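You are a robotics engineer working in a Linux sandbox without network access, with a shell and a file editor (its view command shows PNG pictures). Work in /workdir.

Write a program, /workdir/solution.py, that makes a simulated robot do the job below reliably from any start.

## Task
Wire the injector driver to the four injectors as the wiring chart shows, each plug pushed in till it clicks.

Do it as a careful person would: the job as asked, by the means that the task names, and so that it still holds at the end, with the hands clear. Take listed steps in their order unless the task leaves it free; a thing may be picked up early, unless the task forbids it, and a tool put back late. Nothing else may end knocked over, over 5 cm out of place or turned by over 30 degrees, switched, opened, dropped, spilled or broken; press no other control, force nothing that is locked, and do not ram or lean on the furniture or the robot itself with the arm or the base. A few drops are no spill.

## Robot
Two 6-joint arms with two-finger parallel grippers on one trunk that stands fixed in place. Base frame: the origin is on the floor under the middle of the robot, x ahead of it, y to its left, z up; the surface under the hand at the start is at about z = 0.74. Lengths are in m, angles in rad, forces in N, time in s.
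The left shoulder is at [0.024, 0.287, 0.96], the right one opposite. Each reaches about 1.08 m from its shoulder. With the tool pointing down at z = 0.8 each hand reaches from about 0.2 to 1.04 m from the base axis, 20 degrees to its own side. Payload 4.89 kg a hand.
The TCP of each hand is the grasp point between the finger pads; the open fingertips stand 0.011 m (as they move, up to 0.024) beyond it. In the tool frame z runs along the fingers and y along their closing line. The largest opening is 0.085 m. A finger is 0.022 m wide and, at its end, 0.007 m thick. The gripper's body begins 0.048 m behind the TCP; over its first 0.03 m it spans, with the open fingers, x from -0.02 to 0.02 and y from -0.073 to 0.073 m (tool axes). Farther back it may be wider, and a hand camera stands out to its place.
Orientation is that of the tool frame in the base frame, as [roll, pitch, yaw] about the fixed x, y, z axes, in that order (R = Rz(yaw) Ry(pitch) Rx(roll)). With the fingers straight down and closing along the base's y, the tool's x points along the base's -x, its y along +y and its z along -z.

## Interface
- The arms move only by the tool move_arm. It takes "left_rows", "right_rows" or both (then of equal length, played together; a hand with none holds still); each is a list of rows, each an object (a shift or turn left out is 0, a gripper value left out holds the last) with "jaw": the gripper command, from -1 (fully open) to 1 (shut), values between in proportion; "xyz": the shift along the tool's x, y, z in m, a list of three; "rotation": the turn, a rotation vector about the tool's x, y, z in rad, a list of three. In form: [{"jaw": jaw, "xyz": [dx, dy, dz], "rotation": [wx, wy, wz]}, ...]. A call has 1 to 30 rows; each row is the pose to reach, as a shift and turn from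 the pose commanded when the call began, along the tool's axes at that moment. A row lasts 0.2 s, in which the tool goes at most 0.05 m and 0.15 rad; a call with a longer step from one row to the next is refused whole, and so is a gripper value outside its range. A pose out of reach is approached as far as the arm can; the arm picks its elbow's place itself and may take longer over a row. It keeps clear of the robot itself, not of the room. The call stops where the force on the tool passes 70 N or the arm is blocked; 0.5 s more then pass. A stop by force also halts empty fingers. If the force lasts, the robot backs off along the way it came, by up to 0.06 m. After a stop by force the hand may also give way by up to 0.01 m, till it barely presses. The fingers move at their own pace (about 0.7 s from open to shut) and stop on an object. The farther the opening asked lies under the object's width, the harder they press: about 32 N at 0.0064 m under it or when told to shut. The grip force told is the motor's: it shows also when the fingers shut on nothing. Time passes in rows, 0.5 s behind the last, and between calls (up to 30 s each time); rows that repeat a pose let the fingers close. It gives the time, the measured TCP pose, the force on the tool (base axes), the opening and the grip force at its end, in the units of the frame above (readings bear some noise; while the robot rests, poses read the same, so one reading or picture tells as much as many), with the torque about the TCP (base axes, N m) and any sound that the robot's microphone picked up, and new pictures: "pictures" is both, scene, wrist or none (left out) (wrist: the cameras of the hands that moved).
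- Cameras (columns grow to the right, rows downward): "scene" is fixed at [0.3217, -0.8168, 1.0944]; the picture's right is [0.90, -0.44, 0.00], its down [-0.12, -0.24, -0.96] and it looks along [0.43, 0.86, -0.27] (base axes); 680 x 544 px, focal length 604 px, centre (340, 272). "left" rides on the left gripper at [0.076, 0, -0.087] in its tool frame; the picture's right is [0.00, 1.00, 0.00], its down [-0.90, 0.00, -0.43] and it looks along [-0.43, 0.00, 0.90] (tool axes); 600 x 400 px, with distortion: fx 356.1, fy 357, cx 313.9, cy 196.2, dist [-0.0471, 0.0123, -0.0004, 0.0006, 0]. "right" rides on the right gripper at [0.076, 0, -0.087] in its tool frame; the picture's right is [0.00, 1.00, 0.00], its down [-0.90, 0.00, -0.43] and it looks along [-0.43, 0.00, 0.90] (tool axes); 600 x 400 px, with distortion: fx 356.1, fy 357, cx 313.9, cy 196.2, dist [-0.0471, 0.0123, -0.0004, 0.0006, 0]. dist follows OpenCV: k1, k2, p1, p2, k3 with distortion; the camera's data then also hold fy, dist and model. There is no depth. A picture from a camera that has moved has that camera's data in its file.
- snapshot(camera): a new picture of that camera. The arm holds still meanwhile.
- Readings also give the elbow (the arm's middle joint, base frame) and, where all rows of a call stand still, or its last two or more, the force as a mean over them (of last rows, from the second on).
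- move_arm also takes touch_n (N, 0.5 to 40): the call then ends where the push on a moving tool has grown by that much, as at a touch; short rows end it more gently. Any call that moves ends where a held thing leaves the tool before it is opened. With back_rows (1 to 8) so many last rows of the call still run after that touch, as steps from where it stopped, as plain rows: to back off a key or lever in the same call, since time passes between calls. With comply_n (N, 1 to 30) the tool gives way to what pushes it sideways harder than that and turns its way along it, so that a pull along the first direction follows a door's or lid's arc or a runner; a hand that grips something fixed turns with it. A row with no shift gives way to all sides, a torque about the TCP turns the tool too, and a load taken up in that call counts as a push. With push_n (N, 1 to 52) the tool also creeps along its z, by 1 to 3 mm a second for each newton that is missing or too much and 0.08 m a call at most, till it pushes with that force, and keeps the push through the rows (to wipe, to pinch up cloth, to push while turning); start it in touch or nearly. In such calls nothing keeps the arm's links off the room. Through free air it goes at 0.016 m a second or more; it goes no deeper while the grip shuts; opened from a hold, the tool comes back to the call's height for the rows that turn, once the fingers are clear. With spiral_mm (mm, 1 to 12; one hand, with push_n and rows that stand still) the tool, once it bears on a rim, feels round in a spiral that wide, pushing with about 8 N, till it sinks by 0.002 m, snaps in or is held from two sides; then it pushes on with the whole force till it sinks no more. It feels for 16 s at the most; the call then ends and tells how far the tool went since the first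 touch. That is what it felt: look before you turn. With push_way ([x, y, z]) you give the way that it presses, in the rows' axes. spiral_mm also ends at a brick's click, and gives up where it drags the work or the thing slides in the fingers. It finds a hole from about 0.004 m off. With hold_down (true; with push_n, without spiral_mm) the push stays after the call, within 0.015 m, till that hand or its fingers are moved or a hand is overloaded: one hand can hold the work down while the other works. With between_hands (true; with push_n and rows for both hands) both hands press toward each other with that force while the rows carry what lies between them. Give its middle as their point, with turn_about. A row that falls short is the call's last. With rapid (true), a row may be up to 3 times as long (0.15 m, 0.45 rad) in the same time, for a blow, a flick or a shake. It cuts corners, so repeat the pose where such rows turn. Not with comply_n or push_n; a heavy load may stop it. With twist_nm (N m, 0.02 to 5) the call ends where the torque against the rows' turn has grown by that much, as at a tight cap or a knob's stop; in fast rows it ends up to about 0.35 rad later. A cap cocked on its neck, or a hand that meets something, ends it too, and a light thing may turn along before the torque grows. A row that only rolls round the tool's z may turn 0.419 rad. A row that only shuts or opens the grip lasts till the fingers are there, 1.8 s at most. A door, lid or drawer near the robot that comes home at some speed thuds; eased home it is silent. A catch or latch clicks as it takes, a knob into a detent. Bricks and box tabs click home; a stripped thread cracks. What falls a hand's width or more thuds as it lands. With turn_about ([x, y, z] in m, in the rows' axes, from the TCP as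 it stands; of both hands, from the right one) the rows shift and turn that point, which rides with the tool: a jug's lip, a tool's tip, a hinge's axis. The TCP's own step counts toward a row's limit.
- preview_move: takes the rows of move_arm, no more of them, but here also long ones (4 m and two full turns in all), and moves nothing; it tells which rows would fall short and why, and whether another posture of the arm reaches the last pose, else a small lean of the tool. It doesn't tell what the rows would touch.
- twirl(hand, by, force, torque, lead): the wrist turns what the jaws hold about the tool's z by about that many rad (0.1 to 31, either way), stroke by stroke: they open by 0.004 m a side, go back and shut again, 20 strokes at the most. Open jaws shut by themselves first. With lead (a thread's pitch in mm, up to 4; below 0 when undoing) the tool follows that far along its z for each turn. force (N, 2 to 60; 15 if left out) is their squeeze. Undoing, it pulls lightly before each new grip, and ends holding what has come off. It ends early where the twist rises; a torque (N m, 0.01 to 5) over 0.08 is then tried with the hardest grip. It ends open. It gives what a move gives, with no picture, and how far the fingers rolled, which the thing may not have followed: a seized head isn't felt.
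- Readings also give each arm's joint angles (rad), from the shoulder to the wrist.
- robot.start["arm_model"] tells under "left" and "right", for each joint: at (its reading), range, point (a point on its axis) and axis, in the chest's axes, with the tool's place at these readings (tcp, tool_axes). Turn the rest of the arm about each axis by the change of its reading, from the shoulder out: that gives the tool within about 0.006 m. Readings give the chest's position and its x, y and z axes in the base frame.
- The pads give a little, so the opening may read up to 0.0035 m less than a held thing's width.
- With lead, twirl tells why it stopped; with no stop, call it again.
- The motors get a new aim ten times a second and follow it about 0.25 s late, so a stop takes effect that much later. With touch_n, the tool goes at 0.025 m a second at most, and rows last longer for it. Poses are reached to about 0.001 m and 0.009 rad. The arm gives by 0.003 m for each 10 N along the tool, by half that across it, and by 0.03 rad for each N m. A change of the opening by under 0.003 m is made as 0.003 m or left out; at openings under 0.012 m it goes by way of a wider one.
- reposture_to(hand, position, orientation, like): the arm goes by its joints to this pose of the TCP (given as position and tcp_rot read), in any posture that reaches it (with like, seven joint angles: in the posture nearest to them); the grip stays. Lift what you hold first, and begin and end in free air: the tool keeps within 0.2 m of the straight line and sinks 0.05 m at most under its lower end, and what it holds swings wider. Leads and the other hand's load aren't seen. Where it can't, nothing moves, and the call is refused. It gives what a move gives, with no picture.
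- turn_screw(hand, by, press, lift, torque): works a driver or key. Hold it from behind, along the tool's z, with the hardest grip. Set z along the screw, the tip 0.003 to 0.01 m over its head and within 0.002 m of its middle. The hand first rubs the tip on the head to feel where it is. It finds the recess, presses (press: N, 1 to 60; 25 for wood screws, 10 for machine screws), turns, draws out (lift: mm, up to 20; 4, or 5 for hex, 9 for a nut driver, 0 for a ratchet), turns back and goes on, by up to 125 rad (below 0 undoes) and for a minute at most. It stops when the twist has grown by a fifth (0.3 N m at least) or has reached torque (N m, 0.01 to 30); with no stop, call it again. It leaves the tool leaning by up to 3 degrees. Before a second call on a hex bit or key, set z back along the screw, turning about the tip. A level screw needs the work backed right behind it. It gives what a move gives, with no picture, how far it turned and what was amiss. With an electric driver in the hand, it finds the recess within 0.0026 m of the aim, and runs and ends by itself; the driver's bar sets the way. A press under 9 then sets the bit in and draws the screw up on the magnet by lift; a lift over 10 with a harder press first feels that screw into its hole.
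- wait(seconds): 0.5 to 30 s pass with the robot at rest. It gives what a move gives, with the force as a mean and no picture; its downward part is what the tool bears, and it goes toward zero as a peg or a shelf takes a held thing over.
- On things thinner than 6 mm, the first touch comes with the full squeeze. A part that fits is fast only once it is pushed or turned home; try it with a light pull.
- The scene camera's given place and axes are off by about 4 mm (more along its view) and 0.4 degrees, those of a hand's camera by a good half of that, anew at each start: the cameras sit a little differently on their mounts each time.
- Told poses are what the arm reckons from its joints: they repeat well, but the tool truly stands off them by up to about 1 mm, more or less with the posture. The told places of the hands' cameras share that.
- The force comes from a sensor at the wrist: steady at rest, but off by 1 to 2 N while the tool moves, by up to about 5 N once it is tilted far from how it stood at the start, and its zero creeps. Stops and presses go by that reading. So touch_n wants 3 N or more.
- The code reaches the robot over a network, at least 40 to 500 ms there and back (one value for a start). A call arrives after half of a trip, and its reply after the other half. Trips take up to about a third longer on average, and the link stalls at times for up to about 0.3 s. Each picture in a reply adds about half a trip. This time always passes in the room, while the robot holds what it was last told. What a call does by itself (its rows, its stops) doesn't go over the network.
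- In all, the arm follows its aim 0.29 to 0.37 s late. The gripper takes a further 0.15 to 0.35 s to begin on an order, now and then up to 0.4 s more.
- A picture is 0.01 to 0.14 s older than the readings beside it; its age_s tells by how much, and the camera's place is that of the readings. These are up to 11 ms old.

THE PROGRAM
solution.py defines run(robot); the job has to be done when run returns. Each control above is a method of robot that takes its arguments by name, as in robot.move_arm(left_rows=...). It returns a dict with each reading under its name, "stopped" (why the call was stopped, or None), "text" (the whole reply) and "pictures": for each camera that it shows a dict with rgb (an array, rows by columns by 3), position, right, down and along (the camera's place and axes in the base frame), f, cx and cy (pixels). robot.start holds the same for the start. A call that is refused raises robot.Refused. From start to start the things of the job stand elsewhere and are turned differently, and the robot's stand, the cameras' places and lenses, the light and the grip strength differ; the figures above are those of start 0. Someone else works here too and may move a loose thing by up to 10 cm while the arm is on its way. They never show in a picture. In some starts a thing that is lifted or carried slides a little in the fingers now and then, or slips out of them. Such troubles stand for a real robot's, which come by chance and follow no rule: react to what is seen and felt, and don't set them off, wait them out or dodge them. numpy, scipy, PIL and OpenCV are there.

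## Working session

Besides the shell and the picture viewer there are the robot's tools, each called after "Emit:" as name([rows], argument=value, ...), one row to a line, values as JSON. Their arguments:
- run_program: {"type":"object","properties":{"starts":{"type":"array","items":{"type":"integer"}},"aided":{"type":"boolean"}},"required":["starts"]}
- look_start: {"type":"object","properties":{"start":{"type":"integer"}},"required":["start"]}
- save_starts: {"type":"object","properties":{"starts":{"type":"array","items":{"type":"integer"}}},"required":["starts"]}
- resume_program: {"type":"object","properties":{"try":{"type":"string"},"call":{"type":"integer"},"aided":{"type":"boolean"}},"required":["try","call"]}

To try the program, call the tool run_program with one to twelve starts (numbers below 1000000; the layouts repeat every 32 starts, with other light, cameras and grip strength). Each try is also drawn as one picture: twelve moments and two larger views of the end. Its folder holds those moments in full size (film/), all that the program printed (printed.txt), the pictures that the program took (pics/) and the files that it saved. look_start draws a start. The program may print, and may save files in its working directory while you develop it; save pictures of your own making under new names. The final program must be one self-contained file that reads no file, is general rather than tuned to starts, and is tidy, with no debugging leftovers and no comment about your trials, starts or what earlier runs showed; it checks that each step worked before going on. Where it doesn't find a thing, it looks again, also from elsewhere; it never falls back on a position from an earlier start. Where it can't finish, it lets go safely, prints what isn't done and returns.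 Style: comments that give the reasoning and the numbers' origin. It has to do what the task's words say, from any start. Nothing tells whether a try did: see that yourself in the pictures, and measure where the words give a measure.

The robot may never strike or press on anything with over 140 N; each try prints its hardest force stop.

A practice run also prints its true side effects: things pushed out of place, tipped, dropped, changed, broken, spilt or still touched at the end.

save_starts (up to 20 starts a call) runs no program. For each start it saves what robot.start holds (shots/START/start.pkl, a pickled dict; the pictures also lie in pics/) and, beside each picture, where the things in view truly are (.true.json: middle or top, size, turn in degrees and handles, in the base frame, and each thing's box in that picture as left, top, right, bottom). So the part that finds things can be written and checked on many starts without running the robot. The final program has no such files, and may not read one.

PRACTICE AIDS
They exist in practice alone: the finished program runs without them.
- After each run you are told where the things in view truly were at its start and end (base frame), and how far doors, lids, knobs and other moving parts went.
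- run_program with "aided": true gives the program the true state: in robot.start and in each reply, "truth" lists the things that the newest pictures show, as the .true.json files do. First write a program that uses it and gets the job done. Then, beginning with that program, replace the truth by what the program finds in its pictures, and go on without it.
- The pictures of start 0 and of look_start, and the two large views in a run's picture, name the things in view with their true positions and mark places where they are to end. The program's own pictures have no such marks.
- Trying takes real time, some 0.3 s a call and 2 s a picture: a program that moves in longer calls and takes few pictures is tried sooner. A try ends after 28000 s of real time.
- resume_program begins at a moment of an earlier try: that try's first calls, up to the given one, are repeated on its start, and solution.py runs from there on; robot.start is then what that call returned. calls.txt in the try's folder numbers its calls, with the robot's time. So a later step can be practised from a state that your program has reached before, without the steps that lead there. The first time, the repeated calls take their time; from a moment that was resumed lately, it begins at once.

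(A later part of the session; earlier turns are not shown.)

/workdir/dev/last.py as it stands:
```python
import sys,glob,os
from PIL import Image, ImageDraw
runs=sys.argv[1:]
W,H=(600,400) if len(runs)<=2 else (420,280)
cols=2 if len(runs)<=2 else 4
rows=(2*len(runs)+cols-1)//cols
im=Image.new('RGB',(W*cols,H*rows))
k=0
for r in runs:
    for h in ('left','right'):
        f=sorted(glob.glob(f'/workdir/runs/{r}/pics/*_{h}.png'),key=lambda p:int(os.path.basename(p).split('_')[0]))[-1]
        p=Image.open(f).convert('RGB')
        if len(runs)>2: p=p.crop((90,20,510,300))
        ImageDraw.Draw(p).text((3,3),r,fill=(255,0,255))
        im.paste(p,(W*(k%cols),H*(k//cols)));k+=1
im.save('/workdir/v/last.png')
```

View /workdir/v/last.png

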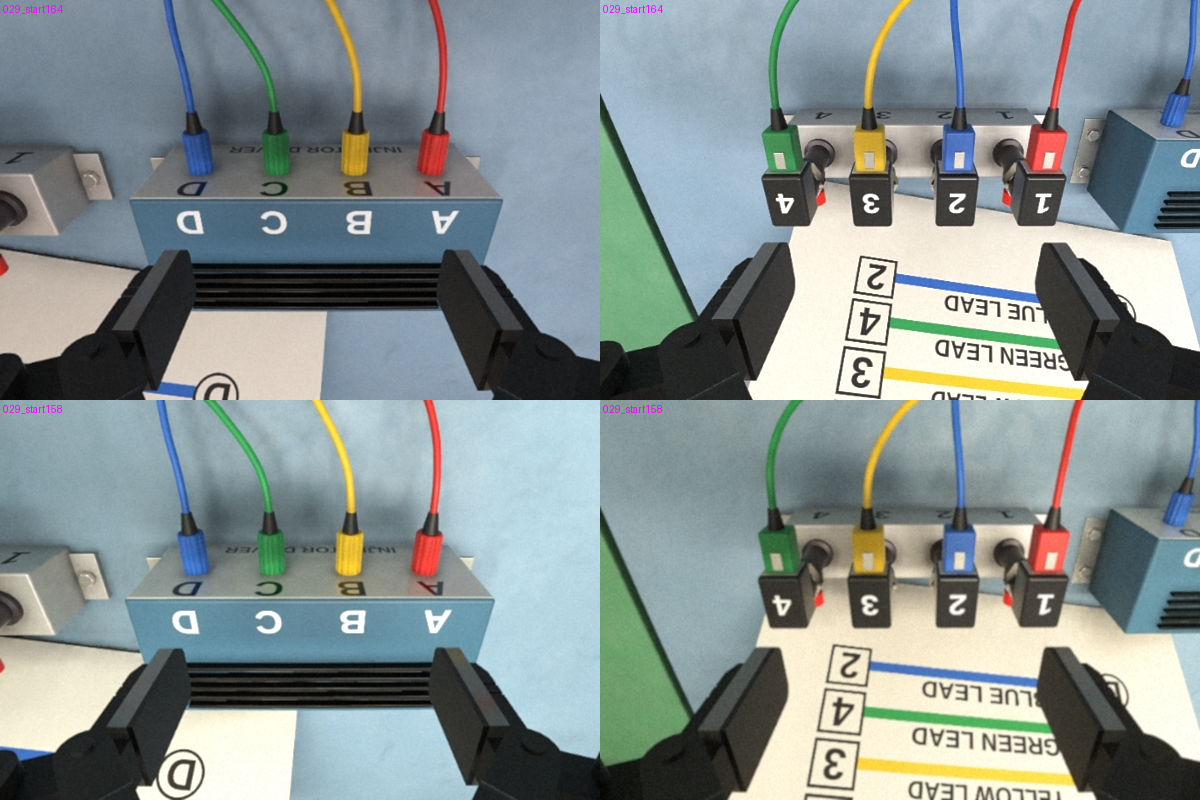

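Emit:
run_program(starts=[166,167,168,169,170,171,172,173,174,175])

```text
start 166: the program ran to its end; ended at 547 s after 409 calls; force stops 0; side effects: none; picture: runs/030_start166/film.png
truly, at the start (base frame, m): red injector lead middle [0.65, -0.089, 0.743]; red round plug middle [0.612, 0.166, 0.748], turned 8.0 degrees; red square plug middle [0.688, -0.343, 0.748], turned -172.0 degrees; yellow injector lead middle [0.669, 0.057, 0.743]; yellow round plug middle [0.626, 0.31, 0.748], turned 12.0 degrees; yellow square plug middle [0.719, -0.194, 0.748], turned -165.0 degrees; green injector lead middle [0.722, -0.076, 0.744]; green round plug middle [0.667, 0.172, 0.748], turned 9.0 degrees; green square plug middle [0.764, -0.324, 0.748], turned -178.0 degrees; blue injector lead middle [0.575, 0.027, 0.743]; blue round plug middle [0.537, 0.282, 0.748], turned 8.0 degrees; blue square plug middle [0.613, -0.227, 0.748], turned -172.0 degrees
truly, at the end (base frame, m): red injector lead middle [0.647, 0.059, 0.784]; red round plug middle [0.751, 0.202, 0.785], turned -90.0 degrees; red square plug middle [0.751, -0.079, 0.868], turned -90.0 degrees; yellow injector lead middle [0.659, -0.022, 0.789]; yellow round plug middle [0.751, 0.154, 0.785], turned -90.0 degrees; yellow square plug middle [0.751, -0.187, 0.868], turned -91.0 degrees; green injector lead middle [0.66, -0.074, 0.795]; green round plug middle [0.751, 0.106, 0.785], turned -89.0 degrees; green square plug middle [0.751, -0.241, 0.868], turned -91.0 degrees; blue injector lead middle [0.63, -0.044, 0.789]; blue round plug middle [0.751, 0.058, 0.785], turned -90.0 degrees; blue square plug middle [0.751, -0.133, 0.868], turned -90.0 degrees; small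 drive hub middle [0.705, -0.615, 0.759], turned -90.0 degrees; large pilot ring middle [0.795, -0.615, 0.751], turned -90.0 degrees; seal tin middle [0.615, -0.68, 0.753], turned -90.0 degrees; large drive hub middle [0.705, -0.715, 0.761], turned -90.0 degrees
Once more with the green lead: the fingers didn't close on the plug alone.
All eight plugs have clicked and are home.

start 167: the program ran to its end; ended at 406 s after 305 calls; force stops 0; side effects: none; picture: runs/030_start167/film.png
truly, at the start (base frame, m): red injector lead middle [0.759, 0.063, 0.743]; red round plug middle [0.774, 0.32, 0.748], turned -4.0 degrees; red square plug middle [0.734, -0.191, 0.748], turned 173.0 degrees; yellow injector lead middle [0.682, -0.051, 0.743]; yellow round plug middle [0.639, 0.202, 0.748], turned 7.0 degrees; yellow square plug middle [0.728, -0.303, 0.748], turned -172.0 degrees; green injector lead middle [0.696, 0.016, 0.746]; green round plug middle [0.65, 0.262, 0.748], turned 0.0 degrees; green square plug middle [0.79, -0.22, 0.748], turned -163.0 degrees; blue injector lead middle [0.693, 0.043, 0.744]; blue round plug middle [0.725, 0.297, 0.748], turned -2.0 degrees; blue square plug middle [0.67, -0.211, 0.748], turned -175.0 degrees
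truly, at the end (base frame, m): red injector lead middle [0.746, 0.059, 0.784]; red round plug middle [0.851, 0.202, 0.785], turned -90.0 degrees; red square plug middle [0.851, -0.079, 0.868], turned -90.0 degrees; yellow injector lead middle [0.753, -0.018, 0.802]; yellow round plug middle [0.851, 0.154, 0.785], turned -90.0 degrees; yellow square plug middle [0.851, -0.187, 0.868], turned -90.0 degrees; green injector lead middle [0.759, -0.074, 0.795]; green round plug middle [0.851, 0.106, 0.785], turned -90.0 degrees; green square plug middle [0.851, -0.241, 0.868], turned -90.0 degrees; blue injector lead middle [0.732, -0.043, 0.786]; blue round plug middle [0.851, 0.058, 0.785], turned -90.0 degrees; blue square plug middle [0.851, -0.133, 0.868], turned -90.0 degrees; yellow inlet cap middle [0.783, 0.565, 0.749], turned -90.0 degrees; small drive hub middle [0.805, -0.615, 0.759], turned -90.0 degrees; brass restrictor middle [0.858, 0.589, 0.757], turned -90.0 degrees; red outlet cap middle [0.725, 0.62, 0.752], turned -90.0 degrees
All eight plugs have clicked and are home.

start 168: the program ran to its end; ended at 491 s after 381 calls; force stops 0; side effects: none; picture: runs/030_start168/film.png
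truly, at the start (base frame, m): red injector lead middle [0.783, 0.008, 0.744]; red round plug middle [0.733, 0.26, 0.748], turned 11.0 degrees; red square plug middle [0.828, -0.243, 0.748], turned -175.0 degrees; yellow injector lead middle [0.644, -0.116, 0.743]; yellow round plug middle [0.645, 0.141, 0.748], turned 0.0 degrees; yellow square plug middle [0.643, -0.373, 0.748], turned 180.0 degrees; green injector lead middle [0.802, -0.055, 0.743]; green round plug middle [0.8, 0.202, 0.748], turned 3.0 degrees; green square plug middle [0.789, -0.312, 0.748], turned 175.0 degrees; blue injector lead middle [0.77, -0.202, 0.743]; blue round plug middle [0.709, 0.048, 0.748], turned 14.0 degrees; blue square plug middle [0.83, -0.452, 0.748], turned -167.0 degrees
truly, at the end (base frame, m): red injector lead middle [0.748, 0.007, 0.782]; red round plug middle [0.851, 0.152, 0.785], turned -90.0 degrees; red square plug middle [0.851, -0.129, 0.868], turned -90.0 degrees; yellow injector lead middle [0.755, -0.067, 0.798]; yellow round plug middle [0.851, 0.104, 0.785], turned -90.0 degrees; yellow square plug middle [0.851, -0.237, 0.868], turned -91.0 degrees; green injector lead middle [0.756, -0.123, 0.8]; green round plug middle [0.851, 0.056, 0.785], turned -90.0 degrees; green square plug middle [0.851, -0.291, 0.868], turned -91.0 degrees; blue injector lead middle [0.729, -0.093, 0.791]; blue round plug middle [0.851, 0.008, 0.785], turned -90.0 degrees; blue square plug middle [0.851, -0.183, 0.868], turned -90.0 degrees; small drive hub middle [0.805, -0.665, 0.759], turned -90.0 degrees; large pilot ring middle [0.895, -0.665, 0.751], turned -90.0 degrees; seal tin middle [0.715, -0.73, 0.753], turned -90.0 degrees; large drive hub middle [0.805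, -0.765, 0.761], turned -90.0 degrees
All eight plugs have clicked and are home.

start 169: the program ran to its end; ended at 447 s after 339 calls; force stops 0; side effects: none; picture: runs/030_start169/film.png
truly, at the start (base frame, m): red injector lead middle [0.682, -0.013, 0.743]; red round plug middle [0.618, 0.237, 0.748], turned 14.0 degrees; red square plug middle [0.757, -0.259, 0.748], turned -160.0 degrees; yellow injector lead middle [0.626, -0.156, 0.743]; yellow round plug middle [0.609, 0.101, 0.748], turned 4.0 degrees; yellow square plug middle [0.642, -0.413, 0.748], turned -176.0 degrees; green injector lead middle [0.755, -0.047, 0.743]; green round plug middle [0.698, 0.204, 0.748], turned 13.0 degrees; green square plug middle [0.81, -0.298, 0.748], turned -167.0 degrees; blue injector lead middle [0.743, -0.147, 0.744]; blue round plug middle [0.765, 0.11, 0.748], turned -5.0 degrees; blue square plug middle [0.729, -0.403, 0.748], turned -180.0 degrees; small drive hub middle [0.805, -0.715, 0.759], turned -90.0 degrees
truly, at the end (base frame, m): red injector lead middle [0.746, -0.042, 0.783]; red round plug middle [0.851, 0.102, 0.785], turned -90.0 degrees; red square plug middle [0.851, -0.179, 0.868], turned -91.0 degrees; yellow injector lead middle [0.753, -0.117, 0.802]; yellow round plug middle [0.851, 0.054, 0.785], turned -90.0 degrees; yellow square plug middle [0.851, -0.287, 0.868], turned -91.0 degrees; green injector lead middle [0.753, -0.173, 0.805]; green round plug middle [0.851, 0.006, 0.785], turned -90.0 degrees; blue injector lead middle [0.733, -0.143, 0.785]; blue round plug middle [0.851, -0.042, 0.785], turned -90.0 degrees; blue square plug middle [0.851, -0.233, 0.868], turned -89.0 degrees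; small drive hub middle [0.805, -0.715, 0.759], turned -90.0 degrees; large pilot ring middle [0.895, -0.715, 0.751], turned -90.0 degrees; seal tin middle [0.715, -0.78, 0.753], turned -90.0 degrees; large drive hub middle [0.805, -0.815, 0.761], turned -90.0 degrees
All eight plugs have clicked and are home.

start 170: the program ran to its end; ended at 421 s after 335 calls; force stops 0; side effects: none; picture: runs/030_start170/film.png
truly, at the start (base frame, m): red injector lead middle [0.82, -0.146, 0.743]; red round plug middle [0.839, 0.111, 0.748], turned -4.0 degrees; red square plug middle [0.802, -0.403, 0.748], turned 176.0 degrees; yellow injector lead middle [0.65, -0.083, 0.743]; yellow round plug middle [0.658, 0.174, 0.748], turned -2.0 degrees; yellow square plug middle [0.641, -0.34, 0.748], turned 178.0 degrees; green injector lead middle [0.764, -0.039, 0.743]; green round plug middle [0.754, 0.219, 0.748], turned 2.0 degrees; green square plug middle [0.775, -0.295, 0.748], turned -178.0 degrees; blue injector lead middle [0.701, -0.12, 0.743]; blue round plug middle [0.712, 0.137, 0.748], turned -2.0 degrees; blue square plug middle [0.692, -0.377, 0.748], turned 178.0 degrees; small drive hub middle [0.805, -0.665, 0.759], turned -90.0 degrees
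truly, at the end (base frame, m): red injector lead middle [0.744, 0.009, 0.787]; red round plug middle [0.851, 0.152, 0.785], turned -90.0 degrees; red square plug middle [0.851, -0.129, 0.868], turned -90.0 degrees; yellow injector lead middle [0.754, -0.067, 0.801]; yellow round plug middle [0.851, 0.104, 0.785], turned -90.0 degrees; yellow square plug middle [0.851, -0.237, 0.868], turned -90.0 degrees; green injector lead middle [0.759, -0.124, 0.794]; green round plug middle [0.851, 0.056, 0.785], turned -90.0 degrees; green square plug middle [0.851, -0.291, 0.868], turned -91.0 degrees; blue injector lead middle [0.731, -0.093, 0.786]; blue round plug middle [0.851, 0.008, 0.785], turned -90.0 degrees; blue square plug middle [0.851, -0.183, 0.868], turned -90.0 degrees; yellow inlet cap middle [0.783, 0.515, 0.749], turned -90.0 degrees; small drive hub middle [0.805, -0.665, 0.759], turned -90.0 degrees; brass restrictor middle [0.858, 0.539, 0.757], turned -90.0 degrees; red outlet cap middle [0.725, 0.57, 0.752], turned -90.0 degrees
All eight plugs have clicked and are home.

start 171: the program ran to its end; ended at 550 s after 394 calls; force stops 0; side effects: none; picture: runs/030_start171/film.png
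truly, at the start (base frame, m): red injector lead middle [0.734, 0.09, 0.744]; red round plug middle [0.784, 0.342, 0.748], turned -7.0 degrees; red square plug middle [0.679, -0.161, 0.748], turned 170.0 degrees; yellow injector lead middle [0.611, 0.049, 0.743]; yellow round plug middle [0.626, 0.306, 0.748], turned -3.0 degrees; yellow square plug middle [0.596, -0.207, 0.748], turned 177.0 degrees; green injector lead middle [0.728, -0.015, 0.745]; green round plug middle [0.752, 0.24, 0.749], turned -5.0 degrees; green square plug middle [0.704, -0.27, 0.748], turned 171.0 degrees; blue injector lead middle [0.678, 0.01, 0.743]; blue round plug middle [0.696, 0.267, 0.748], turned -4.0 degrees; blue square plug middle [0.66, -0.246, 0.748], turned 176.0 degrees
truly, at the end (base frame, m): red injector lead middle [0.7, 0.057, 0.782]; red round plug middle [0.801, 0.202, 0.785], turned -90.0 degrees; red square plug middle [0.801, -0.079, 0.868], turned -90.0 degrees; yellow injector lead middle [0.706, -0.018, 0.796]; yellow round plug middle [0.801, 0.154, 0.785], turned -90.0 degrees; yellow square plug middle [0.801, -0.187, 0.868], turned -91.0 degrees; green injector lead middle [0.715, -0.068, 0.806]; green round plug middle [0.801, 0.106, 0.785], turned -90.0 degrees; blue injector lead middle [0.68, -0.044, 0.79]; blue round plug middle [0.801, 0.058, 0.785], turned -90.0 degrees; blue square plug middle [0.801, -0.133, 0.868], turned -90.0 degrees; yellow inlet cap middle [0.733, 0.565, 0.749], turned -90.0 degrees; small drive hub middle [0.755, -0.615, 0.759], turned -90.0 degrees; brass restrictor middle [0.808, 0.589, 0.757], turned -90.0 degrees; red outlet cap middle [0.675, 0.62, 0.752], turned -90.0 degrees; large pilot ring middle [0.845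, -0.615, 0.751], turned -90.0 degrees
Once more with the green lead: another lead lies against the plug.
All eight plugs have clicked and are home.

start 172: the program ran to its end; ended at 575 s after 462 calls; force stops 0; side effects: none; picture: runs/030_start172/film.png
truly, at the start (base frame, m): red injector lead middle [0.768, 0.048, 0.743]; red round plug middle [0.76, 0.298, 0.748], turned -7.0 degrees; red square plug middle [0.708, -0.178, 0.748], turned 138.0 degrees; yellow injector lead middle [0.724, -0.111, 0.743]; yellow round plug middle [0.816, 0.075, 0.748], turned -68.0 degrees; yellow square plug middle [0.729, -0.353, 0.748], turned 169.0 degrees; green injector lead middle [0.805, 0.005, 0.743]; green round plug middle [0.822, 0.262, 0.748], turned -4.0 degrees; green square plug middle [0.787, -0.251, 0.748], turned 176.0 degrees; blue injector lead middle [0.635, 0.074, 0.743]; blue round plug middle [0.654, 0.33, 0.748], turned -4.0 degrees; blue square plug middle [0.617, -0.183, 0.748], turned 176.0 degrees; yellow inlet cap middle [0.783, 0.565, 0.749], turned -90.0 degrees
truly, at the end (base frame, m): red injector lead middle [0.747, 0.055, 0.783]; red round plug middle [0.851, 0.202, 0.785], turned -89.0 degrees; red square plug middle [0.851, -0.079, 0.868], turned -90.0 degrees; yellow injector lead middle [0.754, -0.018, 0.798]; yellow round plug middle [0.851, 0.154, 0.785], turned -89.0 degrees; yellow square plug middle [0.851, -0.187, 0.868], turned -91.0 degrees; green injector lead middle [0.754, -0.073, 0.804]; green round plug middle [0.851, 0.106, 0.785], turned -89.0 degrees; green square plug middle [0.851, -0.241, 0.868], turned -90.0 degrees; blue injector lead middle [0.73, -0.043, 0.79]; blue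 round plug middle [0.851, 0.058, 0.785], turned -90.0 degrees; blue square plug middle [0.851, -0.133, 0.868], turned -90.0 degrees; small drive hub middle [0.805, -0.615, 0.759], turned -90.0 degrees; large pilot ring middle [0.895, -0.615, 0.751], turned -90.0 degrees; seal tin middle [0.715, -0.68, 0.753], turned -90.0 degrees; large drive hub middle [0.805, -0.715, 0.761], turned -90.0 degrees
All eight plugs have clicked and are home.

start 173: the program ran to its end; ended at 513 s after 336 calls; force stops 0; side effects: none; picture: runs/030_start173/film.png
truly, at the start (base frame, m): red injector lead middle [0.689, -0.105, 0.743]; red round plug middle [0.692, 0.153, 0.748], turned -1.0 degrees; red square plug middle [0.686, -0.362, 0.748], turned 179.0 degrees; yellow injector lead middle [0.577, -0.145, 0.743]; yellow round plug middle [0.595, 0.112, 0.748], turned -4.0 degrees; yellow square plug middle [0.558, -0.402, 0.748], turned 176.0 degrees; green injector lead middle [0.772, -0.16, 0.743]; green round plug middle [0.791, 0.097, 0.748], turned -4.0 degrees; green square plug middle [0.753, -0.416, 0.748], turned 176.0 degrees; blue injector lead middle [0.724, -0.236, 0.743]; blue round plug middle [0.712, 0.021, 0.748], turned 3.0 degrees; blue square plug middle [0.736, -0.493, 0.748], turned -177.0 degrees; yellow inlet cap middle [0.733, 0.415, 0.749], turned -90.0 degrees; red outlet cap middle [0.675, 0.47, 0.752], turned -90.0 degrees
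truly, at the end (base frame, m): red injector lead middle [0.696, -0.09, 0.785]; red round plug middle [0.801, 0.052, 0.785], turned -90.0 degrees; red square plug middle [0.801, -0.229, 0.868], turned -90.0 degrees; yellow injector lead middle [0.703, -0.167, 0.8]; yellow round plug middle [0.801, 0.004, 0.785], turned -90.0 degrees; yellow square plug middle [0.801, -0.337, 0.868], turned -90.0 degrees; green injector lead middle [0.704, -0.223, 0.801]; green round plug middle [0.801, -0.044, 0.785], turned -90.0 degrees; green square plug middle [0.801, -0.391, 0.868], turned -90.0 degrees; blue injector lead middle [0.683, -0.197, 0.783]; blue round plug middle [0.801, -0.092, 0.785], turned -90.0 degrees; blue square plug middle [0.801, -0.283, 0.868], turned -90.0 degrees; yellow inlet cap middle [0.733, 0.415, 0.749], turned -90.0 degrees; small drive hub middle [0.755, -0.765, 0.759], turned -90.0 degrees; brass restrictor middle [0.808, 0.439, 0.757], turned -90.0 degrees; red outlet cap middle [0.675, 0.47, 0.752], turned -90.0 degrees
All eight plugs have clicked and are home.

start 174: the program ran to its end; ended at 525 s after 360 calls; force stops 0; side effects: none; picture: runs/030_start174/film.png
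truly, at the start (base frame, m): red injector lead middle [0.719, -0.007, 0.743]; red round plug middle [0.71, 0.251, 0.748], turned 2.0 degrees; red square plug middle [0.729, -0.264, 0.748], turned -178.0 degrees; yellow injector lead middle [0.607, -0.013, 0.743]; yellow round plug middle [0.605, 0.245, 0.748], turned 1.0 degrees; yellow square plug middle [0.609, -0.27, 0.748], turned -180.0 degrees; green injector lead middle [0.801, -0.084, 0.743]; green round plug middle [0.829, 0.172, 0.748], turned -6.0 degrees; green square plug middle [0.773, -0.34, 0.748], turned 174.0 degrees; blue injector lead middle [0.684, -0.126, 0.743]; blue round plug middle [0.692, 0.131, 0.748], turned -2.0 degrees; blue square plug middle [0.676, -0.383, 0.748], turned 178.0 degrees
truly, at the end (base frame, m): red injector lead middle [0.746, -0.043, 0.785]; red round plug middle [0.851, 0.102, 0.785], turned -90.0 degrees; red square plug middle [0.851, -0.179, 0.868], turned -90.0 degrees; yellow injector lead middle [0.753, -0.115, 0.801]; yellow round plug middle [0.851, 0.054, 0.785], turned -90.0 degrees; yellow square plug middle [0.851, -0.287, 0.868], turned -91.0 degrees; green injector lead middle [0.753, -0.171, 0.807]; green round plug middle [0.851, 0.006, 0.785], turned -90.0 degrees; green square plug middle [0.851, -0.341, 0.868], turned -91.0 degrees; blue injector lead middle [0.728, -0.141, 0.794]; blue round plug middle [0.851, -0.042, 0.785], turned -90.0 degrees; blue square plug middle [0.851, -0.233, 0.868], turned -90.0 degrees; small drive hub middle [0.805, -0.715, 0.759], turned -90.0 degrees; large pilot ring middle [0.895, -0.715, 0.751], turned -90.0 degrees; seal tin middle [0.715, -0.78, 0.753], turned -90.0 degrees; large drive hub middle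 [0.805, -0.815, 0.761], turned -90.0 degrees
All eight plugs have clicked and are home.

start 175: the program ran to its end; ended at 378 s after 307 calls; force stops 0; side effects: none; picture: runs/030_start175/film.png
truly, at the start (base frame, m): red injector lead middle [0.738, -0.25, 0.743]; red round plug middle [0.73, 0.007, 0.748], turned 2.0 degrees; red square plug middle [0.746, -0.507, 0.748], turned -178.0 degrees; yellow injector lead middle [0.515, -0.207, 0.743]; yellow round plug middle [0.511, 0.051, 0.748], turned 1.0 degrees; yellow square plug middle [0.518, -0.464, 0.748], turned -179.0 degrees; green injector lead middle [0.64, -0.056, 0.743]; green round plug middle [0.61, 0.2, 0.748], turned 7.0 degrees; green square plug middle [0.669, -0.311, 0.748], turned -173.0 degrees; blue injector lead middle [0.592, -0.192, 0.743]; blue round plug middle [0.614, 0.065, 0.748], turned -5.0 degrees; blue square plug middle [0.569, -0.448, 0.748], turned 175.0 degrees
truly, at the end (base frame, m): red injector lead middle [0.647, -0.091, 0.784]; red round plug middle [0.751, 0.052, 0.785], turned -90.0 degrees; red square plug middle [0.751, -0.229, 0.868], turned -90.0 degrees; yellow injector lead middle [0.653, -0.169, 0.798]; yellow round plug middle [0.751, 0.004, 0.785], turned -90.0 degrees; yellow square plug middle [0.751, -0.337, 0.868], turned -91.0 degrees; green injector lead middle [0.655, -0.222, 0.804]; green round plug middle [0.751, -0.044, 0.785], turned -90.0 degrees; green square plug middle [0.751, -0.391, 0.868], turned -91.0 degrees; blue injector lead middle [0.629, -0.192, 0.793]; blue round plug middle [0.751, -0.092, 0.785], turned -90.0 degrees; blue square plug middle [0.751, -0.283, 0.868], turned -90.0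 degrees; yellow inlet cap middle [0.683, 0.415, 0.749], turned -90.0 degrees; small drive hub middle [0.705, -0.765, 0.759], turned -90.0 degrees; brass restrictor middle [0.758, 0.439, 0.757], turned -90.0 degrees; red outlet cap middle [0.625, 0.47, 0.752], turned -90.0 degrees
All eight plugs have clicked and are home.
```

Emit:
run_program(starts=[176,177,178,179,180,181,182,183,184,185])

```text
start 176: the program ran to its end; ended at 565 s after 376 calls; force stops 0; side effects: none; picture: runs/031_start176/film.png
truly, at the start (base frame, m): red injector lead middle [0.704, 0.115, 0.743]; red round plug middle [0.738, 0.37, 0.748], turned -8.0 degrees; red square plug middle [0.672, -0.14, 0.748], turned 172.0 degrees; yellow injector lead middle [0.561, -0.016, 0.743]; yellow round plug middle [0.566, 0.241, 0.748], turned -1.0 degrees; yellow square plug middle [0.555, -0.273, 0.748], turned 179.0 degrees; green injector lead middle [0.794, 0.109, 0.743]; green round plug middle [0.805, 0.366, 0.748], turned -2.0 degrees; green square plug middle [0.788, -0.147, 0.748], turned -180.0 degrees; blue injector lead middle [0.75, -0.066, 0.743]; blue round plug middle [0.725, 0.19, 0.748], turned 6.0 degrees; blue square plug middle [0.79, -0.32, 0.748], turned -165.0 degrees; yellow inlet cap middle [0.733, 0.615, 0.749], turned -90.0 degrees; red outlet cap middle [0.675, 0.67, 0.752], turned -90.0 degrees; red outlet cap middle [0.733, 0.67, 0.752], turned -90.0 degrees; brass restrictor middle [0.808, 0.639, 0.757], turned -90.0 degrees
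truly, at the end (base frame, m): red injector lead middle [0.694, 0.109, 0.787]; red round plug middle [0.801, 0.252, 0.785], turned -90.0 degrees; red square plug middle [0.801, -0.029, 0.868], turned -90.0 degrees; yellow injector lead middle [0.708, 0.032, 0.792]; yellow round plug middle [0.801, 0.204, 0.785], turned -90.0 degrees; yellow square plug middle [0.801, -0.137, 0.868], turned -91.0 degrees; green injector lead middle [0.709, -0.025, 0.794]; green round plug middle [0.801, 0.156, 0.785], turned -90.0 degrees; green square plug middle [0.801, -0.191, 0.868], turned -90.0 degrees; blue injector lead middle [0.68, 0.006, 0.788]; blue round plug middle [0.801, 0.108, 0.785], turned -90.0 degrees; blue square plug middle [0.801, -0.083, 0.868], turned -90.0 degrees; small drive hub middle [0.755, -0.565, 0.759], turned -90.0 degrees; large pilot ring middle [0.845, -0.565, 0.751], turned -90.0 degrees; seal tin middle [0.665, -0.63, 0.753], turned -90.0 degrees; large drive hub middle [0.755, -0.665, 0.761], turned -90.0 degrees
All eight plugs have clicked and are home.

start 177: the program ran to its end; ended at 524 s after 378 calls; force stops 0; side effects: none; picture: runs/031_start177/film.png
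truly, at the start (base frame, m): red injector lead middle [0.538, 0.009, 0.745]; red round plug middle [0.488, 0.261, 0.748], turned 97.0 degrees; red square plug middle [0.599, -0.242, 0.749], turned 122.0 degrees; yellow injector lead middle [0.547, -0.15, 0.744]; yellow round plug middle [0.489, 0.1, 0.748], turned 12.0 degrees; yellow square plug middle [0.614, -0.398, 0.748], turned -164.0 degrees; green injector lead middle [0.68, -0.067, 0.743]; green round plug middle [0.686, 0.191, 0.748], turned -1.0 degrees; green square plug middle [0.673, -0.324, 0.748], turned 179.0 degrees; blue injector lead middle [0.573, -0.092, 0.743]; blue round plug middle [0.56, 0.163, 0.748], turned 0.0 degrees; blue square plug middle [0.566, -0.344, 0.748], turned -178.0 degrees
truly, at the end (base frame, m): red injector lead middle [0.596, 0.009, 0.784]; red round plug middle [0.701, 0.152, 0.785], turned -90.0 degrees; red square plug middle [0.701, -0.129, 0.868], turned -90.0 degrees; yellow injector lead middle [0.603, -0.069, 0.799]; yellow round plug middle [0.701, 0.104, 0.785], turned -90.0 degrees; yellow square plug middle [0.701, -0.237, 0.868], turned -91.0 degrees; green injector lead middle [0.605, -0.121, 0.805]; green round plug middle [0.701, 0.056, 0.785], turned -90.0 degrees; green square plug middle [0.701, -0.291, 0.868], turned -91.0 degrees; blue injector lead middle [0.579, -0.093, 0.794]; blue round plug middle [0.701, 0.008, 0.785], turned -90.0 degrees; blue square plug middle [0.701, -0.183, 0.868], turned -90.0 degrees; yellow inlet cap middle [0.633, 0.515, 0.749], turned -90.0 degrees; small drive hub middle [0.655, -0.665, 0.759], turned -90.0 degrees; large pilot ring middle [0.745, -0.665, 0.751], turned -90.0 degrees; red outlet cap middle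 [0.575, 0.57, 0.752], turned -90.0 degrees
All eight plugs have clicked and are home.

start 178: the program ran to its end; ended at 498 s after 405 calls; force stops 0; side effects: none; picture: runs/031_start178/film.png
truly, at the start (base frame, m): red injector lead middle [0.662, 0.057, 0.744]; red round plug middle [0.594, 0.301, 0.748], turned 11.0 degrees; red square plug middle [0.714, -0.188, 0.748], turned 178.0 degrees; yellow injector lead middle [0.666, -0.159, 0.743]; yellow round plug middle [0.711, 0.095, 0.748], turned -8.0 degrees; yellow square plug middle [0.622, -0.412, 0.748], turned 170.0 degrees; green injector lead middle [0.786, -0.037, 0.743]; green round plug middle [0.787, 0.221, 0.748], turned 0.0 degrees; green square plug middle [0.784, -0.294, 0.748], turned 180.0 degrees; blue injector lead middle [0.672, -0.023, 0.75]; blue round plug middle [0.669, 0.23, 0.748], turned 2.0 degrees; blue square plug middle [0.595, -0.263, 0.749], turned 142.0 degrees
truly, at the end (base frame, m): red injector lead middle [0.696, 0.007, 0.785]; red round plug middle [0.801, 0.152, 0.785], turned -89.0 degrees; red square plug middle [0.801, -0.129, 0.868], turned -90.0 degrees; yellow injector lead middle [0.701, -0.07, 0.802]; yellow round plug middle [0.801, 0.104, 0.785], turned -90.0 degrees; yellow square plug middle [0.801, -0.237, 0.868], turned -91.0 degrees; green injector lead middle [0.703, -0.121, 0.808]; green round plug middle [0.801, 0.056, 0.785], turned -90.0 degrees; green square plug middle [0.801, -0.291, 0.868], turned -91.0 degrees; blue injector lead middle [0.682, -0.095, 0.785]; blue round plug middle [0.801, 0.008, 0.785], turned -90.0 degrees; blue square plug middle [0.801, -0.183, 0.868], turned -89.0 degrees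; yellow inlet cap middle [0.733, 0.515, 0.749], turned -90.0 degrees; small drive hub middle [0.755, -0.665, 0.759], turned -90.0 degrees; brass restrictor middle [0.808, 0.539, 0.757], turned -90.0 degrees; large pilot ring middle [0.845, -0.665, 0.751], turned -90.0 degrees
All eight plugs have clicked and are home.

start 179: the program ran to its end; ended at 533 s after 385 calls; force stops 0; side effects: none; picture: runs/031_start179/film.png
truly, at the start (base frame, m): red injector lead middle [0.738, -0.21, 0.743]; red round plug middle [0.705, 0.045, 0.748], turned 15.0 degrees; red square plug middle [0.758, -0.467, 0.748], turned -174.0 degrees; yellow injector lead middle [0.541, -0.198, 0.743]; yellow round plug middle [0.517, 0.059, 0.748], turned 5.0 degrees; yellow square plug middle [0.565, -0.454, 0.748], turned -175.0 degrees; green injector lead middle [0.711, -0.048, 0.743]; green round plug middle [0.754, 0.206, 0.748], turned -9.0 degrees; green square plug middle [0.669, -0.302, 0.748], turned 171.0 degrees; blue injector lead middle [0.578, -0.133, 0.743]; blue round plug middle [0.556, 0.124, 0.748], turned 5.0 degrees; blue square plug middle [0.601, -0.389, 0.748], turned -175.0 degrees
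truly, at the end (base frame, m): red injector lead middle [0.649, -0.043, 0.782]; red round plug middle [0.751, 0.102, 0.785], turned -90.0 degrees; red square plug middle [0.751, -0.179, 0.868], turned -90.0 degrees; yellow injector lead middle [0.655, -0.117, 0.796]; yellow round plug middle [0.751, 0.054, 0.785], turned -90.0 degrees; yellow square plug middle [0.751, -0.287, 0.868], turned -91.0 degrees; green injector lead middle [0.656, -0.174, 0.799]; green round plug middle [0.751, 0.006, 0.785], turned -90.0 degrees; green square plug middle [0.751, -0.341, 0.868], turned -91.0 degrees; blue injector lead middle [0.63, -0.144, 0.789]; blue round plug middle [0.751, -0.042, 0.784], turned -89.0 degrees; blue square plug middle [0.751, -0.233, 0.868], turned -90.0 degrees; yellow inlet cap middle [0.683, 0.465, 0.749], turned -90.0 degrees; small drive hub middle [0.705, -0.715, 0.759], turned -90.0 degrees; large pilot ring middle [0.795, -0.715, 0.751], turned -90.0 degrees; red outlet cap middle [0.625, 0.52, 0.752], turned -90.0 degrees
Once more with the yellow lead: a plug slipped out of the fingers.
All eight plugs have clicked and are home.

start 180: the program ran to its end; ended at 491 s after 338 calls; force stops 0; side effects: none; picture: runs/031_start180/film.png
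truly, at the start (base frame, m): red injector lead middle [0.717, -0.079, 0.744]; red round plug middle [0.665, 0.172, 0.748], turned 6.0 degrees; red square plug middle [0.772, -0.329, 0.748], turned -169.0 degrees; yellow injector lead middle [0.594, -0.106, 0.743]; yellow round plug middle [0.599, 0.151, 0.748], turned -1.0 degrees; yellow square plug middle [0.588, -0.363, 0.748], turned 179.0 degrees; green injector lead middle [0.71, -0.136, 0.744]; green round plug middle [0.747, 0.117, 0.748], turned -11.0 degrees; green square plug middle [0.714, -0.391, 0.748], turned -177.0 degrees; blue injector lead middle [0.68, -0.058, 0.743]; blue round plug middle [0.727, 0.193, 0.748], turned -9.0 degrees; blue square plug middle [0.639, -0.311, 0.748], turned 170.0 degrees; small drive hub middle [0.755, -0.765, 0.759], turned -90.0 degrees
truly, at the end (base frame, m): red injector lead middle [0.708, -0.115, 0.781]; red round plug middle [0.801, 0.052, 0.785], turned -89.0 degrees; yellow injector lead middle [0.707, -0.168, 0.794]; yellow round plug middle [0.801, 0.004, 0.785], turned -89.0 degrees; yellow square plug middle [0.801, -0.337, 0.868], turned -91.0 degrees; green injector lead middle [0.709, -0.216, 0.797]; green round plug middle [0.801, -0.044, 0.785], turned -89.0 degrees; green square plug middle [0.801, -0.391, 0.868], turned -90.0 degrees; blue injector lead middle [0.681, -0.195, 0.788]; blue round plug middle [0.801, -0.092, 0.785], turned -90.0 degrees; blue square plug middle [0.801, -0.283, 0.868], turned -90.0 degrees; small drive hub middle [0.755, -0.765, 0.759], turned -90.0 degrees; large pilot ring middle [0.845, -0.765, 0.751], turned -90.0 degrees; seal tin middle [0.665, -0.83, 0.753], turned -90.0 degrees; large drive hub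 middle [0.755, -0.865, 0.761], turned -90.0 degrees
All eight plugs have clicked and are home.

start 181: the program ran to its end; ended at 477 s after 340 calls; force stops 0; side effects: none; picture: runs/031_start181/film.png
truly, at the start (base frame, m): red injector lead middle [0.64, 0.088, 0.743]; red round plug middle [0.653, 0.345, 0.748], turned -3.0 degrees; red square plug middle [0.627, -0.168, 0.748], turned 177.0 degrees; yellow injector lead middle [0.537, 0.053, 0.743]; yellow round plug middle [0.553, 0.31, 0.748], turned -4.0 degrees; yellow square plug middle [0.52, -0.203, 0.748], turned 176.0 degrees; green injector lead middle [0.716, 0.033, 0.743]; green round plug middle [0.714, 0.291, 0.748], turned 1.0 degrees; green square plug middle [0.719, -0.224, 0.748], turned -179.0 degrees; blue injector lead middle [0.584, 0.08, 0.743]; blue round plug middle [0.598, 0.337, 0.748], turned -3.0 degrees; blue square plug middle [0.569, -0.177, 0.748], turned 177.0 degrees
truly, at the end (base frame, m): red injector lead middle [0.648, 0.107, 0.783]; red round plug middle [0.751, 0.252, 0.785], turned -90.0 degrees; red square plug middle [0.751, -0.029, 0.868], turned -90.0 degrees; yellow injector lead middle [0.655, 0.032, 0.798]; yellow round plug middle [0.751, 0.204, 0.785], turned -89.0 degrees; yellow square plug middle [0.751, -0.137, 0.868], turned -91.0 degrees; green injector lead middle [0.656, -0.024, 0.8]; green round plug middle [0.751, 0.156, 0.785], turned -90.0 degrees; blue injector lead middle [0.629, 0.007, 0.791]; blue round plug middle [0.751, 0.108, 0.785], turned -90.0 degrees; blue square plug middle [0.751, -0.083, 0.868], turned -90.0 degrees; small drive hub middle [0.705, -0.565, 0.759], turned -90.0 degrees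; large pilot ring middle [0.795, -0.565, 0.751], turned -90.0 degrees; seal tin middle [0.615, -0.63, 0.753], turned -90.0 degrees; large drive hub middle [0.705, -0.665, 0.761], turned -90.0 degrees
All eight plugs have clicked and are home.

start 182: the program ran to its end; ended at 459 s after 351 calls; force stops 0; side effects: none; picture: runs/031_start182/film.png
truly, at the start (base frame, m): red injector lead middle [0.738, 0.142, 0.743]; red round plug middle [0.718, 0.399, 0.748], turned 4.0 degrees; red square plug middle [0.758, -0.114, 0.748], turned -175.0 degrees; yellow injector lead middle [0.615, 0.109, 0.743]; yellow round plug middle [0.624, 0.367, 0.748], turned -2.0 degrees; yellow square plug middle [0.606, -0.147, 0.748], turned 178.0 degrees; green injector lead middle [0.771, -0.039, 0.743]; green round plug middle [0.77, 0.218, 0.748], turned 0.0 degrees; green square plug middle [0.77, -0.297, 0.748], turned -180.0 degrees; blue injector lead middle [0.633, 0.04, 0.743]; blue round plug middle [0.64, 0.297, 0.748], turned -1.0 degrees; blue square plug middle [0.627, -0.217, 0.748], turned 179.0 degrees
truly, at the end (base frame, m): red injector lead middle [0.698, 0.108, 0.782]; red round plug middle [0.801, 0.252, 0.785], turned -90.0 degrees; red square plug middle [0.801, -0.029, 0.868], turned -90.0 degrees; yellow injector lead middle [0.705, 0.032, 0.797]; yellow round plug middle [0.801, 0.204, 0.785], turned -90.0 degrees; yellow square plug middle [0.801, -0.137, 0.868], turned -91.0 degrees; green injector lead middle [0.706, -0.024, 0.8]; green round plug middle [0.801, 0.156, 0.785], turned -90.0 degrees; green square plug middle [0.801, -0.191, 0.868], turned -90.0 degrees; blue injector lead middle [0.68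, 0.007, 0.79]; blue round plug middle [0.801, 0.108, 0.785], turned -90.0 degrees; blue square plug middle [0.801, -0.083, 0.868], turned -90.0 degrees; yellow inlet cap middle [0.733, 0.615, 0.749], turned -90.0 degrees; small drive hub middle [0.755, -0.565, 0.759], turned -90.0 degrees; brass restrictor middle [0.808, 0.639, 0.757], turned -90.0 degrees; large pilot ring middle [0.845, -0.565, 0.751], turned -90.0 degrees
All eight plugs have clicked and are home.

start 183: the program ran to its end; ended at 509 s after 328 calls; force stops 0; side effects: none; picture: runs/031_start183/film.png
truly, at the start (base frame, m): red injector lead middle [0.677, -0.119, 0.743]; red round plug middle [0.63, 0.134, 0.748], turned 8.0 degrees; red square plug middle [0.727, -0.371, 0.748], turned -168.0 degrees; yellow injector lead middle [0.521, -0.219, 0.743]; yellow round plug middle [0.516, 0.037, 0.748], turned -2.0 degrees; yellow square plug middle [0.515, -0.473, 0.748], turned 176.0 degrees; green injector lead middle [0.677, -0.036, 0.743]; green round plug middle [0.621, 0.216, 0.748], turned 11.0 degrees; green square plug middle [0.731, -0.288, 0.748], turned -170.0 degrees; blue injector lead middle [0.528, -0.053, 0.744]; blue round plug middle [0.548, 0.203, 0.748], turned -4.0 degrees; blue square plug middle [0.487, -0.305, 0.748], turned 166.0 degrees
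truly, at the end (base frame, m): red injector lead middle [0.646, -0.093, 0.783]; red round plug middle [0.751, 0.052, 0.785], turned -89.0 degrees; yellow injector lead middle [0.653, -0.168, 0.802]; yellow round plug middle [0.751, 0.004, 0.785], turned -90.0 degrees; yellow square plug middle [0.751, -0.337, 0.868], turned -90.0 degrees; green injector lead middle [0.654, -0.223, 0.803]; green round plug middle [0.751, -0.044, 0.785], turned -90.0 degrees; blue injector lead middle [0.632, -0.194, 0.786]; blue round plug middle [0.751, -0.092, 0.785], turned -90.0 degrees; blue square plug middle [0.751, -0.283, 0.868], turned -90.0 degrees; small drive hub middle [0.705, -0.765, 0.759], turned -90.0 degrees; large pilot ring middle [0.795, -0.765, 0.751], turned -90.0 degrees; seal tin middle [0.615, -0.83, 0.753], turned -90.0 degrees; large drive hub middle [0.705, -0.865, 0.761], turned -90.0 degrees
All eight plugs have clicked and are home.

start 184: the program ran to its end; ended at 492 s after 337 calls; force stops 0; side effects: none; picture: runs/031_start184/film.png
truly, at the start (base frame, m): red injector lead middle [0.782, 0.037, 0.743]; red round plug middle [0.799, 0.294, 0.748], turned -4.0 degrees; red square plug middle [0.765, -0.219, 0.748], turned 176.0 degrees; yellow injector lead middle [0.63, 0.048, 0.744]; yellow round plug middle [0.65, 0.303, 0.748], turned -8.0 degrees; yellow square plug middle [0.585, -0.202, 0.748], turned 163.0 degrees; green injector lead middle [0.742, -0.026, 0.743]; green round plug middle [0.739, 0.231, 0.748], turned 1.0 degrees; green square plug middle [0.745, -0.283, 0.748], turned -179.0 degrees; blue injector lead middle [0.606, -0.038, 0.743]; blue round plug middle [0.608, 0.21, 0.748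], turned -11.0 degrees; blue square plug middle [0.605, -0.284, 0.748], turned 157.0 degrees; yellow inlet cap middle [0.733, 0.515, 0.749], turned -90.0 degrees; red outlet cap middle [0.675, 0.57, 0.752], turned -90.0 degrees; red outlet cap middle [0.733, 0.57, 0.752], turned -90.0 degrees; brass restrictor middle [0.808, 0.539, 0.757], turned -90.0 degrees
truly, at the end (base frame, m): red injector lead middle [0.698, 0.008, 0.782]; red round plug middle [0.801, 0.152, 0.785], turned -90.0 degrees; red square plug middle [0.801, -0.129, 0.868], turned -90.0 degrees; yellow injector lead middle [0.705, -0.067, 0.798]; yellow round plug middle [0.801, 0.104, 0.785], turned -90.0 degrees; yellow square plug middle [0.801, -0.237, 0.868], turned -91.0 degrees; green injector lead middle [0.706, -0.124, 0.8]; green round plug middle [0.801, 0.056, 0.785], turned -90.0 degrees; green square plug middle [0.801, -0.291, 0.868], turned -90.0 degrees; blue injector lead middle [0.679, -0.093, 0.791]; blue round plug middle [0.801, 0.008, 0.785], turned -90.0 degrees; blue square plug middle [0.801, -0.183, 0.868], turned -90.0 degrees; yellow inlet cap middle [0.733, 0.515, 0.749], turned -90.0 degrees; small drive hub middle [0.755, -0.665, 0.759], turned -90.0 degrees; brass restrictor middle [0.808, 0.539, 0.757], turned -90.0 degrees; red outlet cap middle [0.675, 0.57, 0.752], turned -90.0 degrees
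All eight plugs have clicked and are home.

start 185: the program ran to its end; ended at 474 s after 307 calls; force stops 0; side effects: none; picture: runs/031_start185/film.png
truly, at the start (base frame, m): red injector lead middle [0.636, 0.013, 0.743]; red round plug middle [0.638, 0.271, 0.748], turned 0.0 degrees; red square plug middle [0.634, -0.243, 0.748], turned 180.0 degrees; yellow injector lead middle [0.565, 0.117, 0.744]; yellow round plug middle [0.618, 0.37, 0.748], turned -10.0 degrees; yellow square plug middle [0.52, -0.136, 0.748], turned 176.0 degrees; green injector lead middle [0.674, 0.045, 0.743]; green round plug middle [0.674, 0.303, 0.748], turned 0.0 degrees; green square plug middle [0.674, -0.212, 0.748], turned 180.0 degrees; blue injector lead middle [0.562, 0.009, 0.744]; blue round plug middle [0.581, 0.265, 0.748], turned -7.0 degrees; blue square plug middle [0.541, -0.246, 0.748], turned 176.0 degrees; yellow inlet cap middle [0.683, 0.615, 0.749], turned -90.0 degrees; red outlet cap middle [0.625, 0.67, 0.752], turned -90.0 degrees; brass restrictor middle [0.758, 0.639, 0.757], turned -90.0 degrees; red outlet cap middle [0.683, 0.67, 0.752], turned -90.0 degrees
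truly, at the end (base frame, m): red injector lead middle [0.645, 0.109, 0.785]; red round plug middle [0.751, 0.252, 0.785], turned -90.0 degrees; red square plug middle [0.751, -0.029, 0.868], turned -90.0 degrees; yellow injector lead middle [0.658, 0.032, 0.792]; yellow round plug middle [0.751, 0.204, 0.785], turned -90.0 degrees; yellow square plug middle [0.751, -0.137, 0.868], turned -91.0 degrees; green injector lead middle [0.652, -0.022, 0.808]; green round plug middle [0.751, 0.156, 0.785], turned -90.0 degrees; green square plug middle [0.751, -0.191, 0.868], turned -90.0 degrees; blue injector lead middle [0.632, 0.006, 0.785]; blue round plug middle [0.751, 0.108, 0.785], turned -90.0 degrees; blue square plug middle [0.751, -0.083, 0.868], turned -90.0 degrees; small drive hub middle [0.705, -0.565, 0.759], turned -90.0 degrees; large pilot ring middle [0.795, -0.565, 0.751], turned -90.0 degrees; seal tin middle [0.615, -0.63, 0.753], turned -90.0 degrees; large drive hub middle [0.705, -0.665, 0.761], turned -90.0 degrees
All eight plugs have clicked and are home.
```

```bash
cd /workdir && python dev/last.py 030_start169 030_start171
```

```text
(no output)
```

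View /workdir/v/last.png

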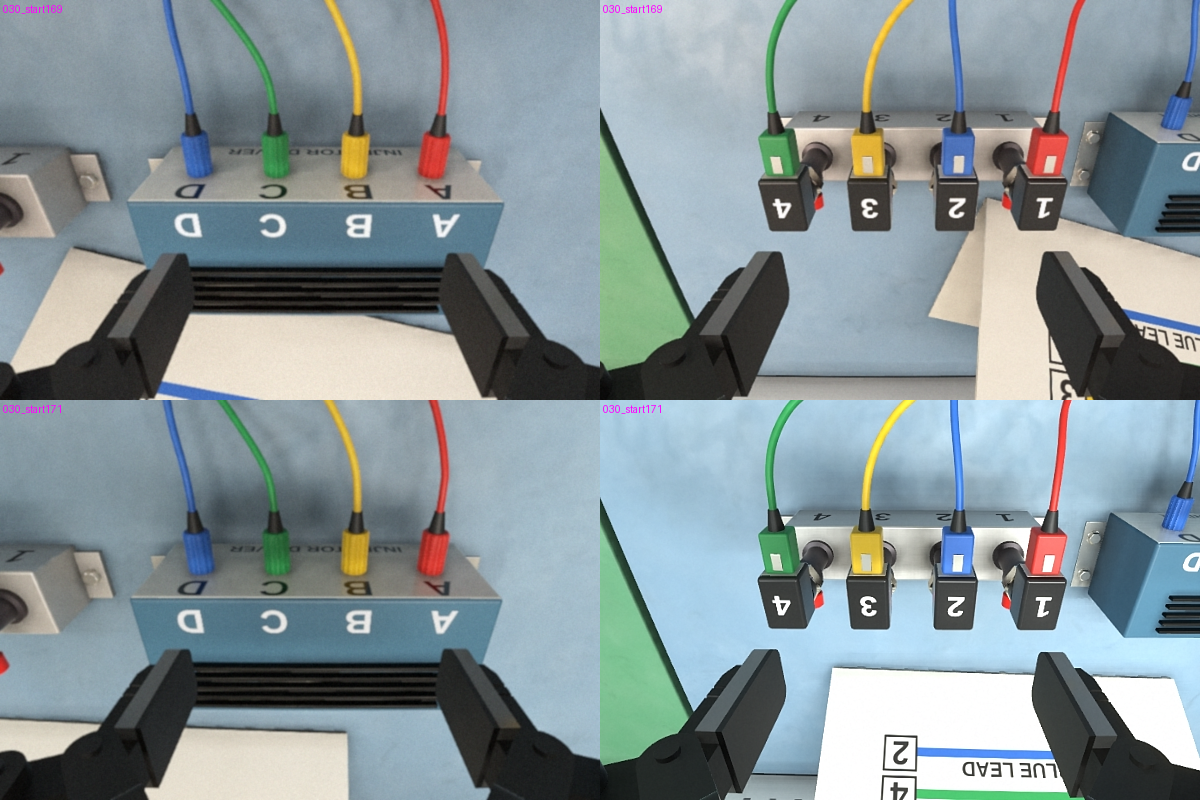

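```bash
cd /workdir && python dev/last.py 031_start176 031_start177 031_start178 031_start179 031_start180 031_start181 031_start182 031_start183 031_start184 031_start185 && for r in runs/029_* runs/030_* runs/031_*; do cmp -s $r/solution.py solution.py || echo differs $r; done; grep -H "Once more\|Can't\|Not plugged" runs/029_*/printed.txt runs/030_*/printed.txt runs/031_*/printed.txt; md5sum solution.py old/final_b.py
```

```text
runs/029_start158/printed.txt:Once more with the yellow lead: a plug has slid in the fingers.
runs/030_start166/printed.txt:Once more with the green lead: the fingers didn't close on the plug alone.
runs/030_start171/printed.txt:Once more with the green lead: another lead lies against the plug.
runs/031_start179/printed.txt:Once more with the yellow lead: a plug slipped out of the fingers.
1605878f4809796e70088ce89550e61a  solution.py
1605878f4809796e70088ce89550e61a  old/final_b.py
```

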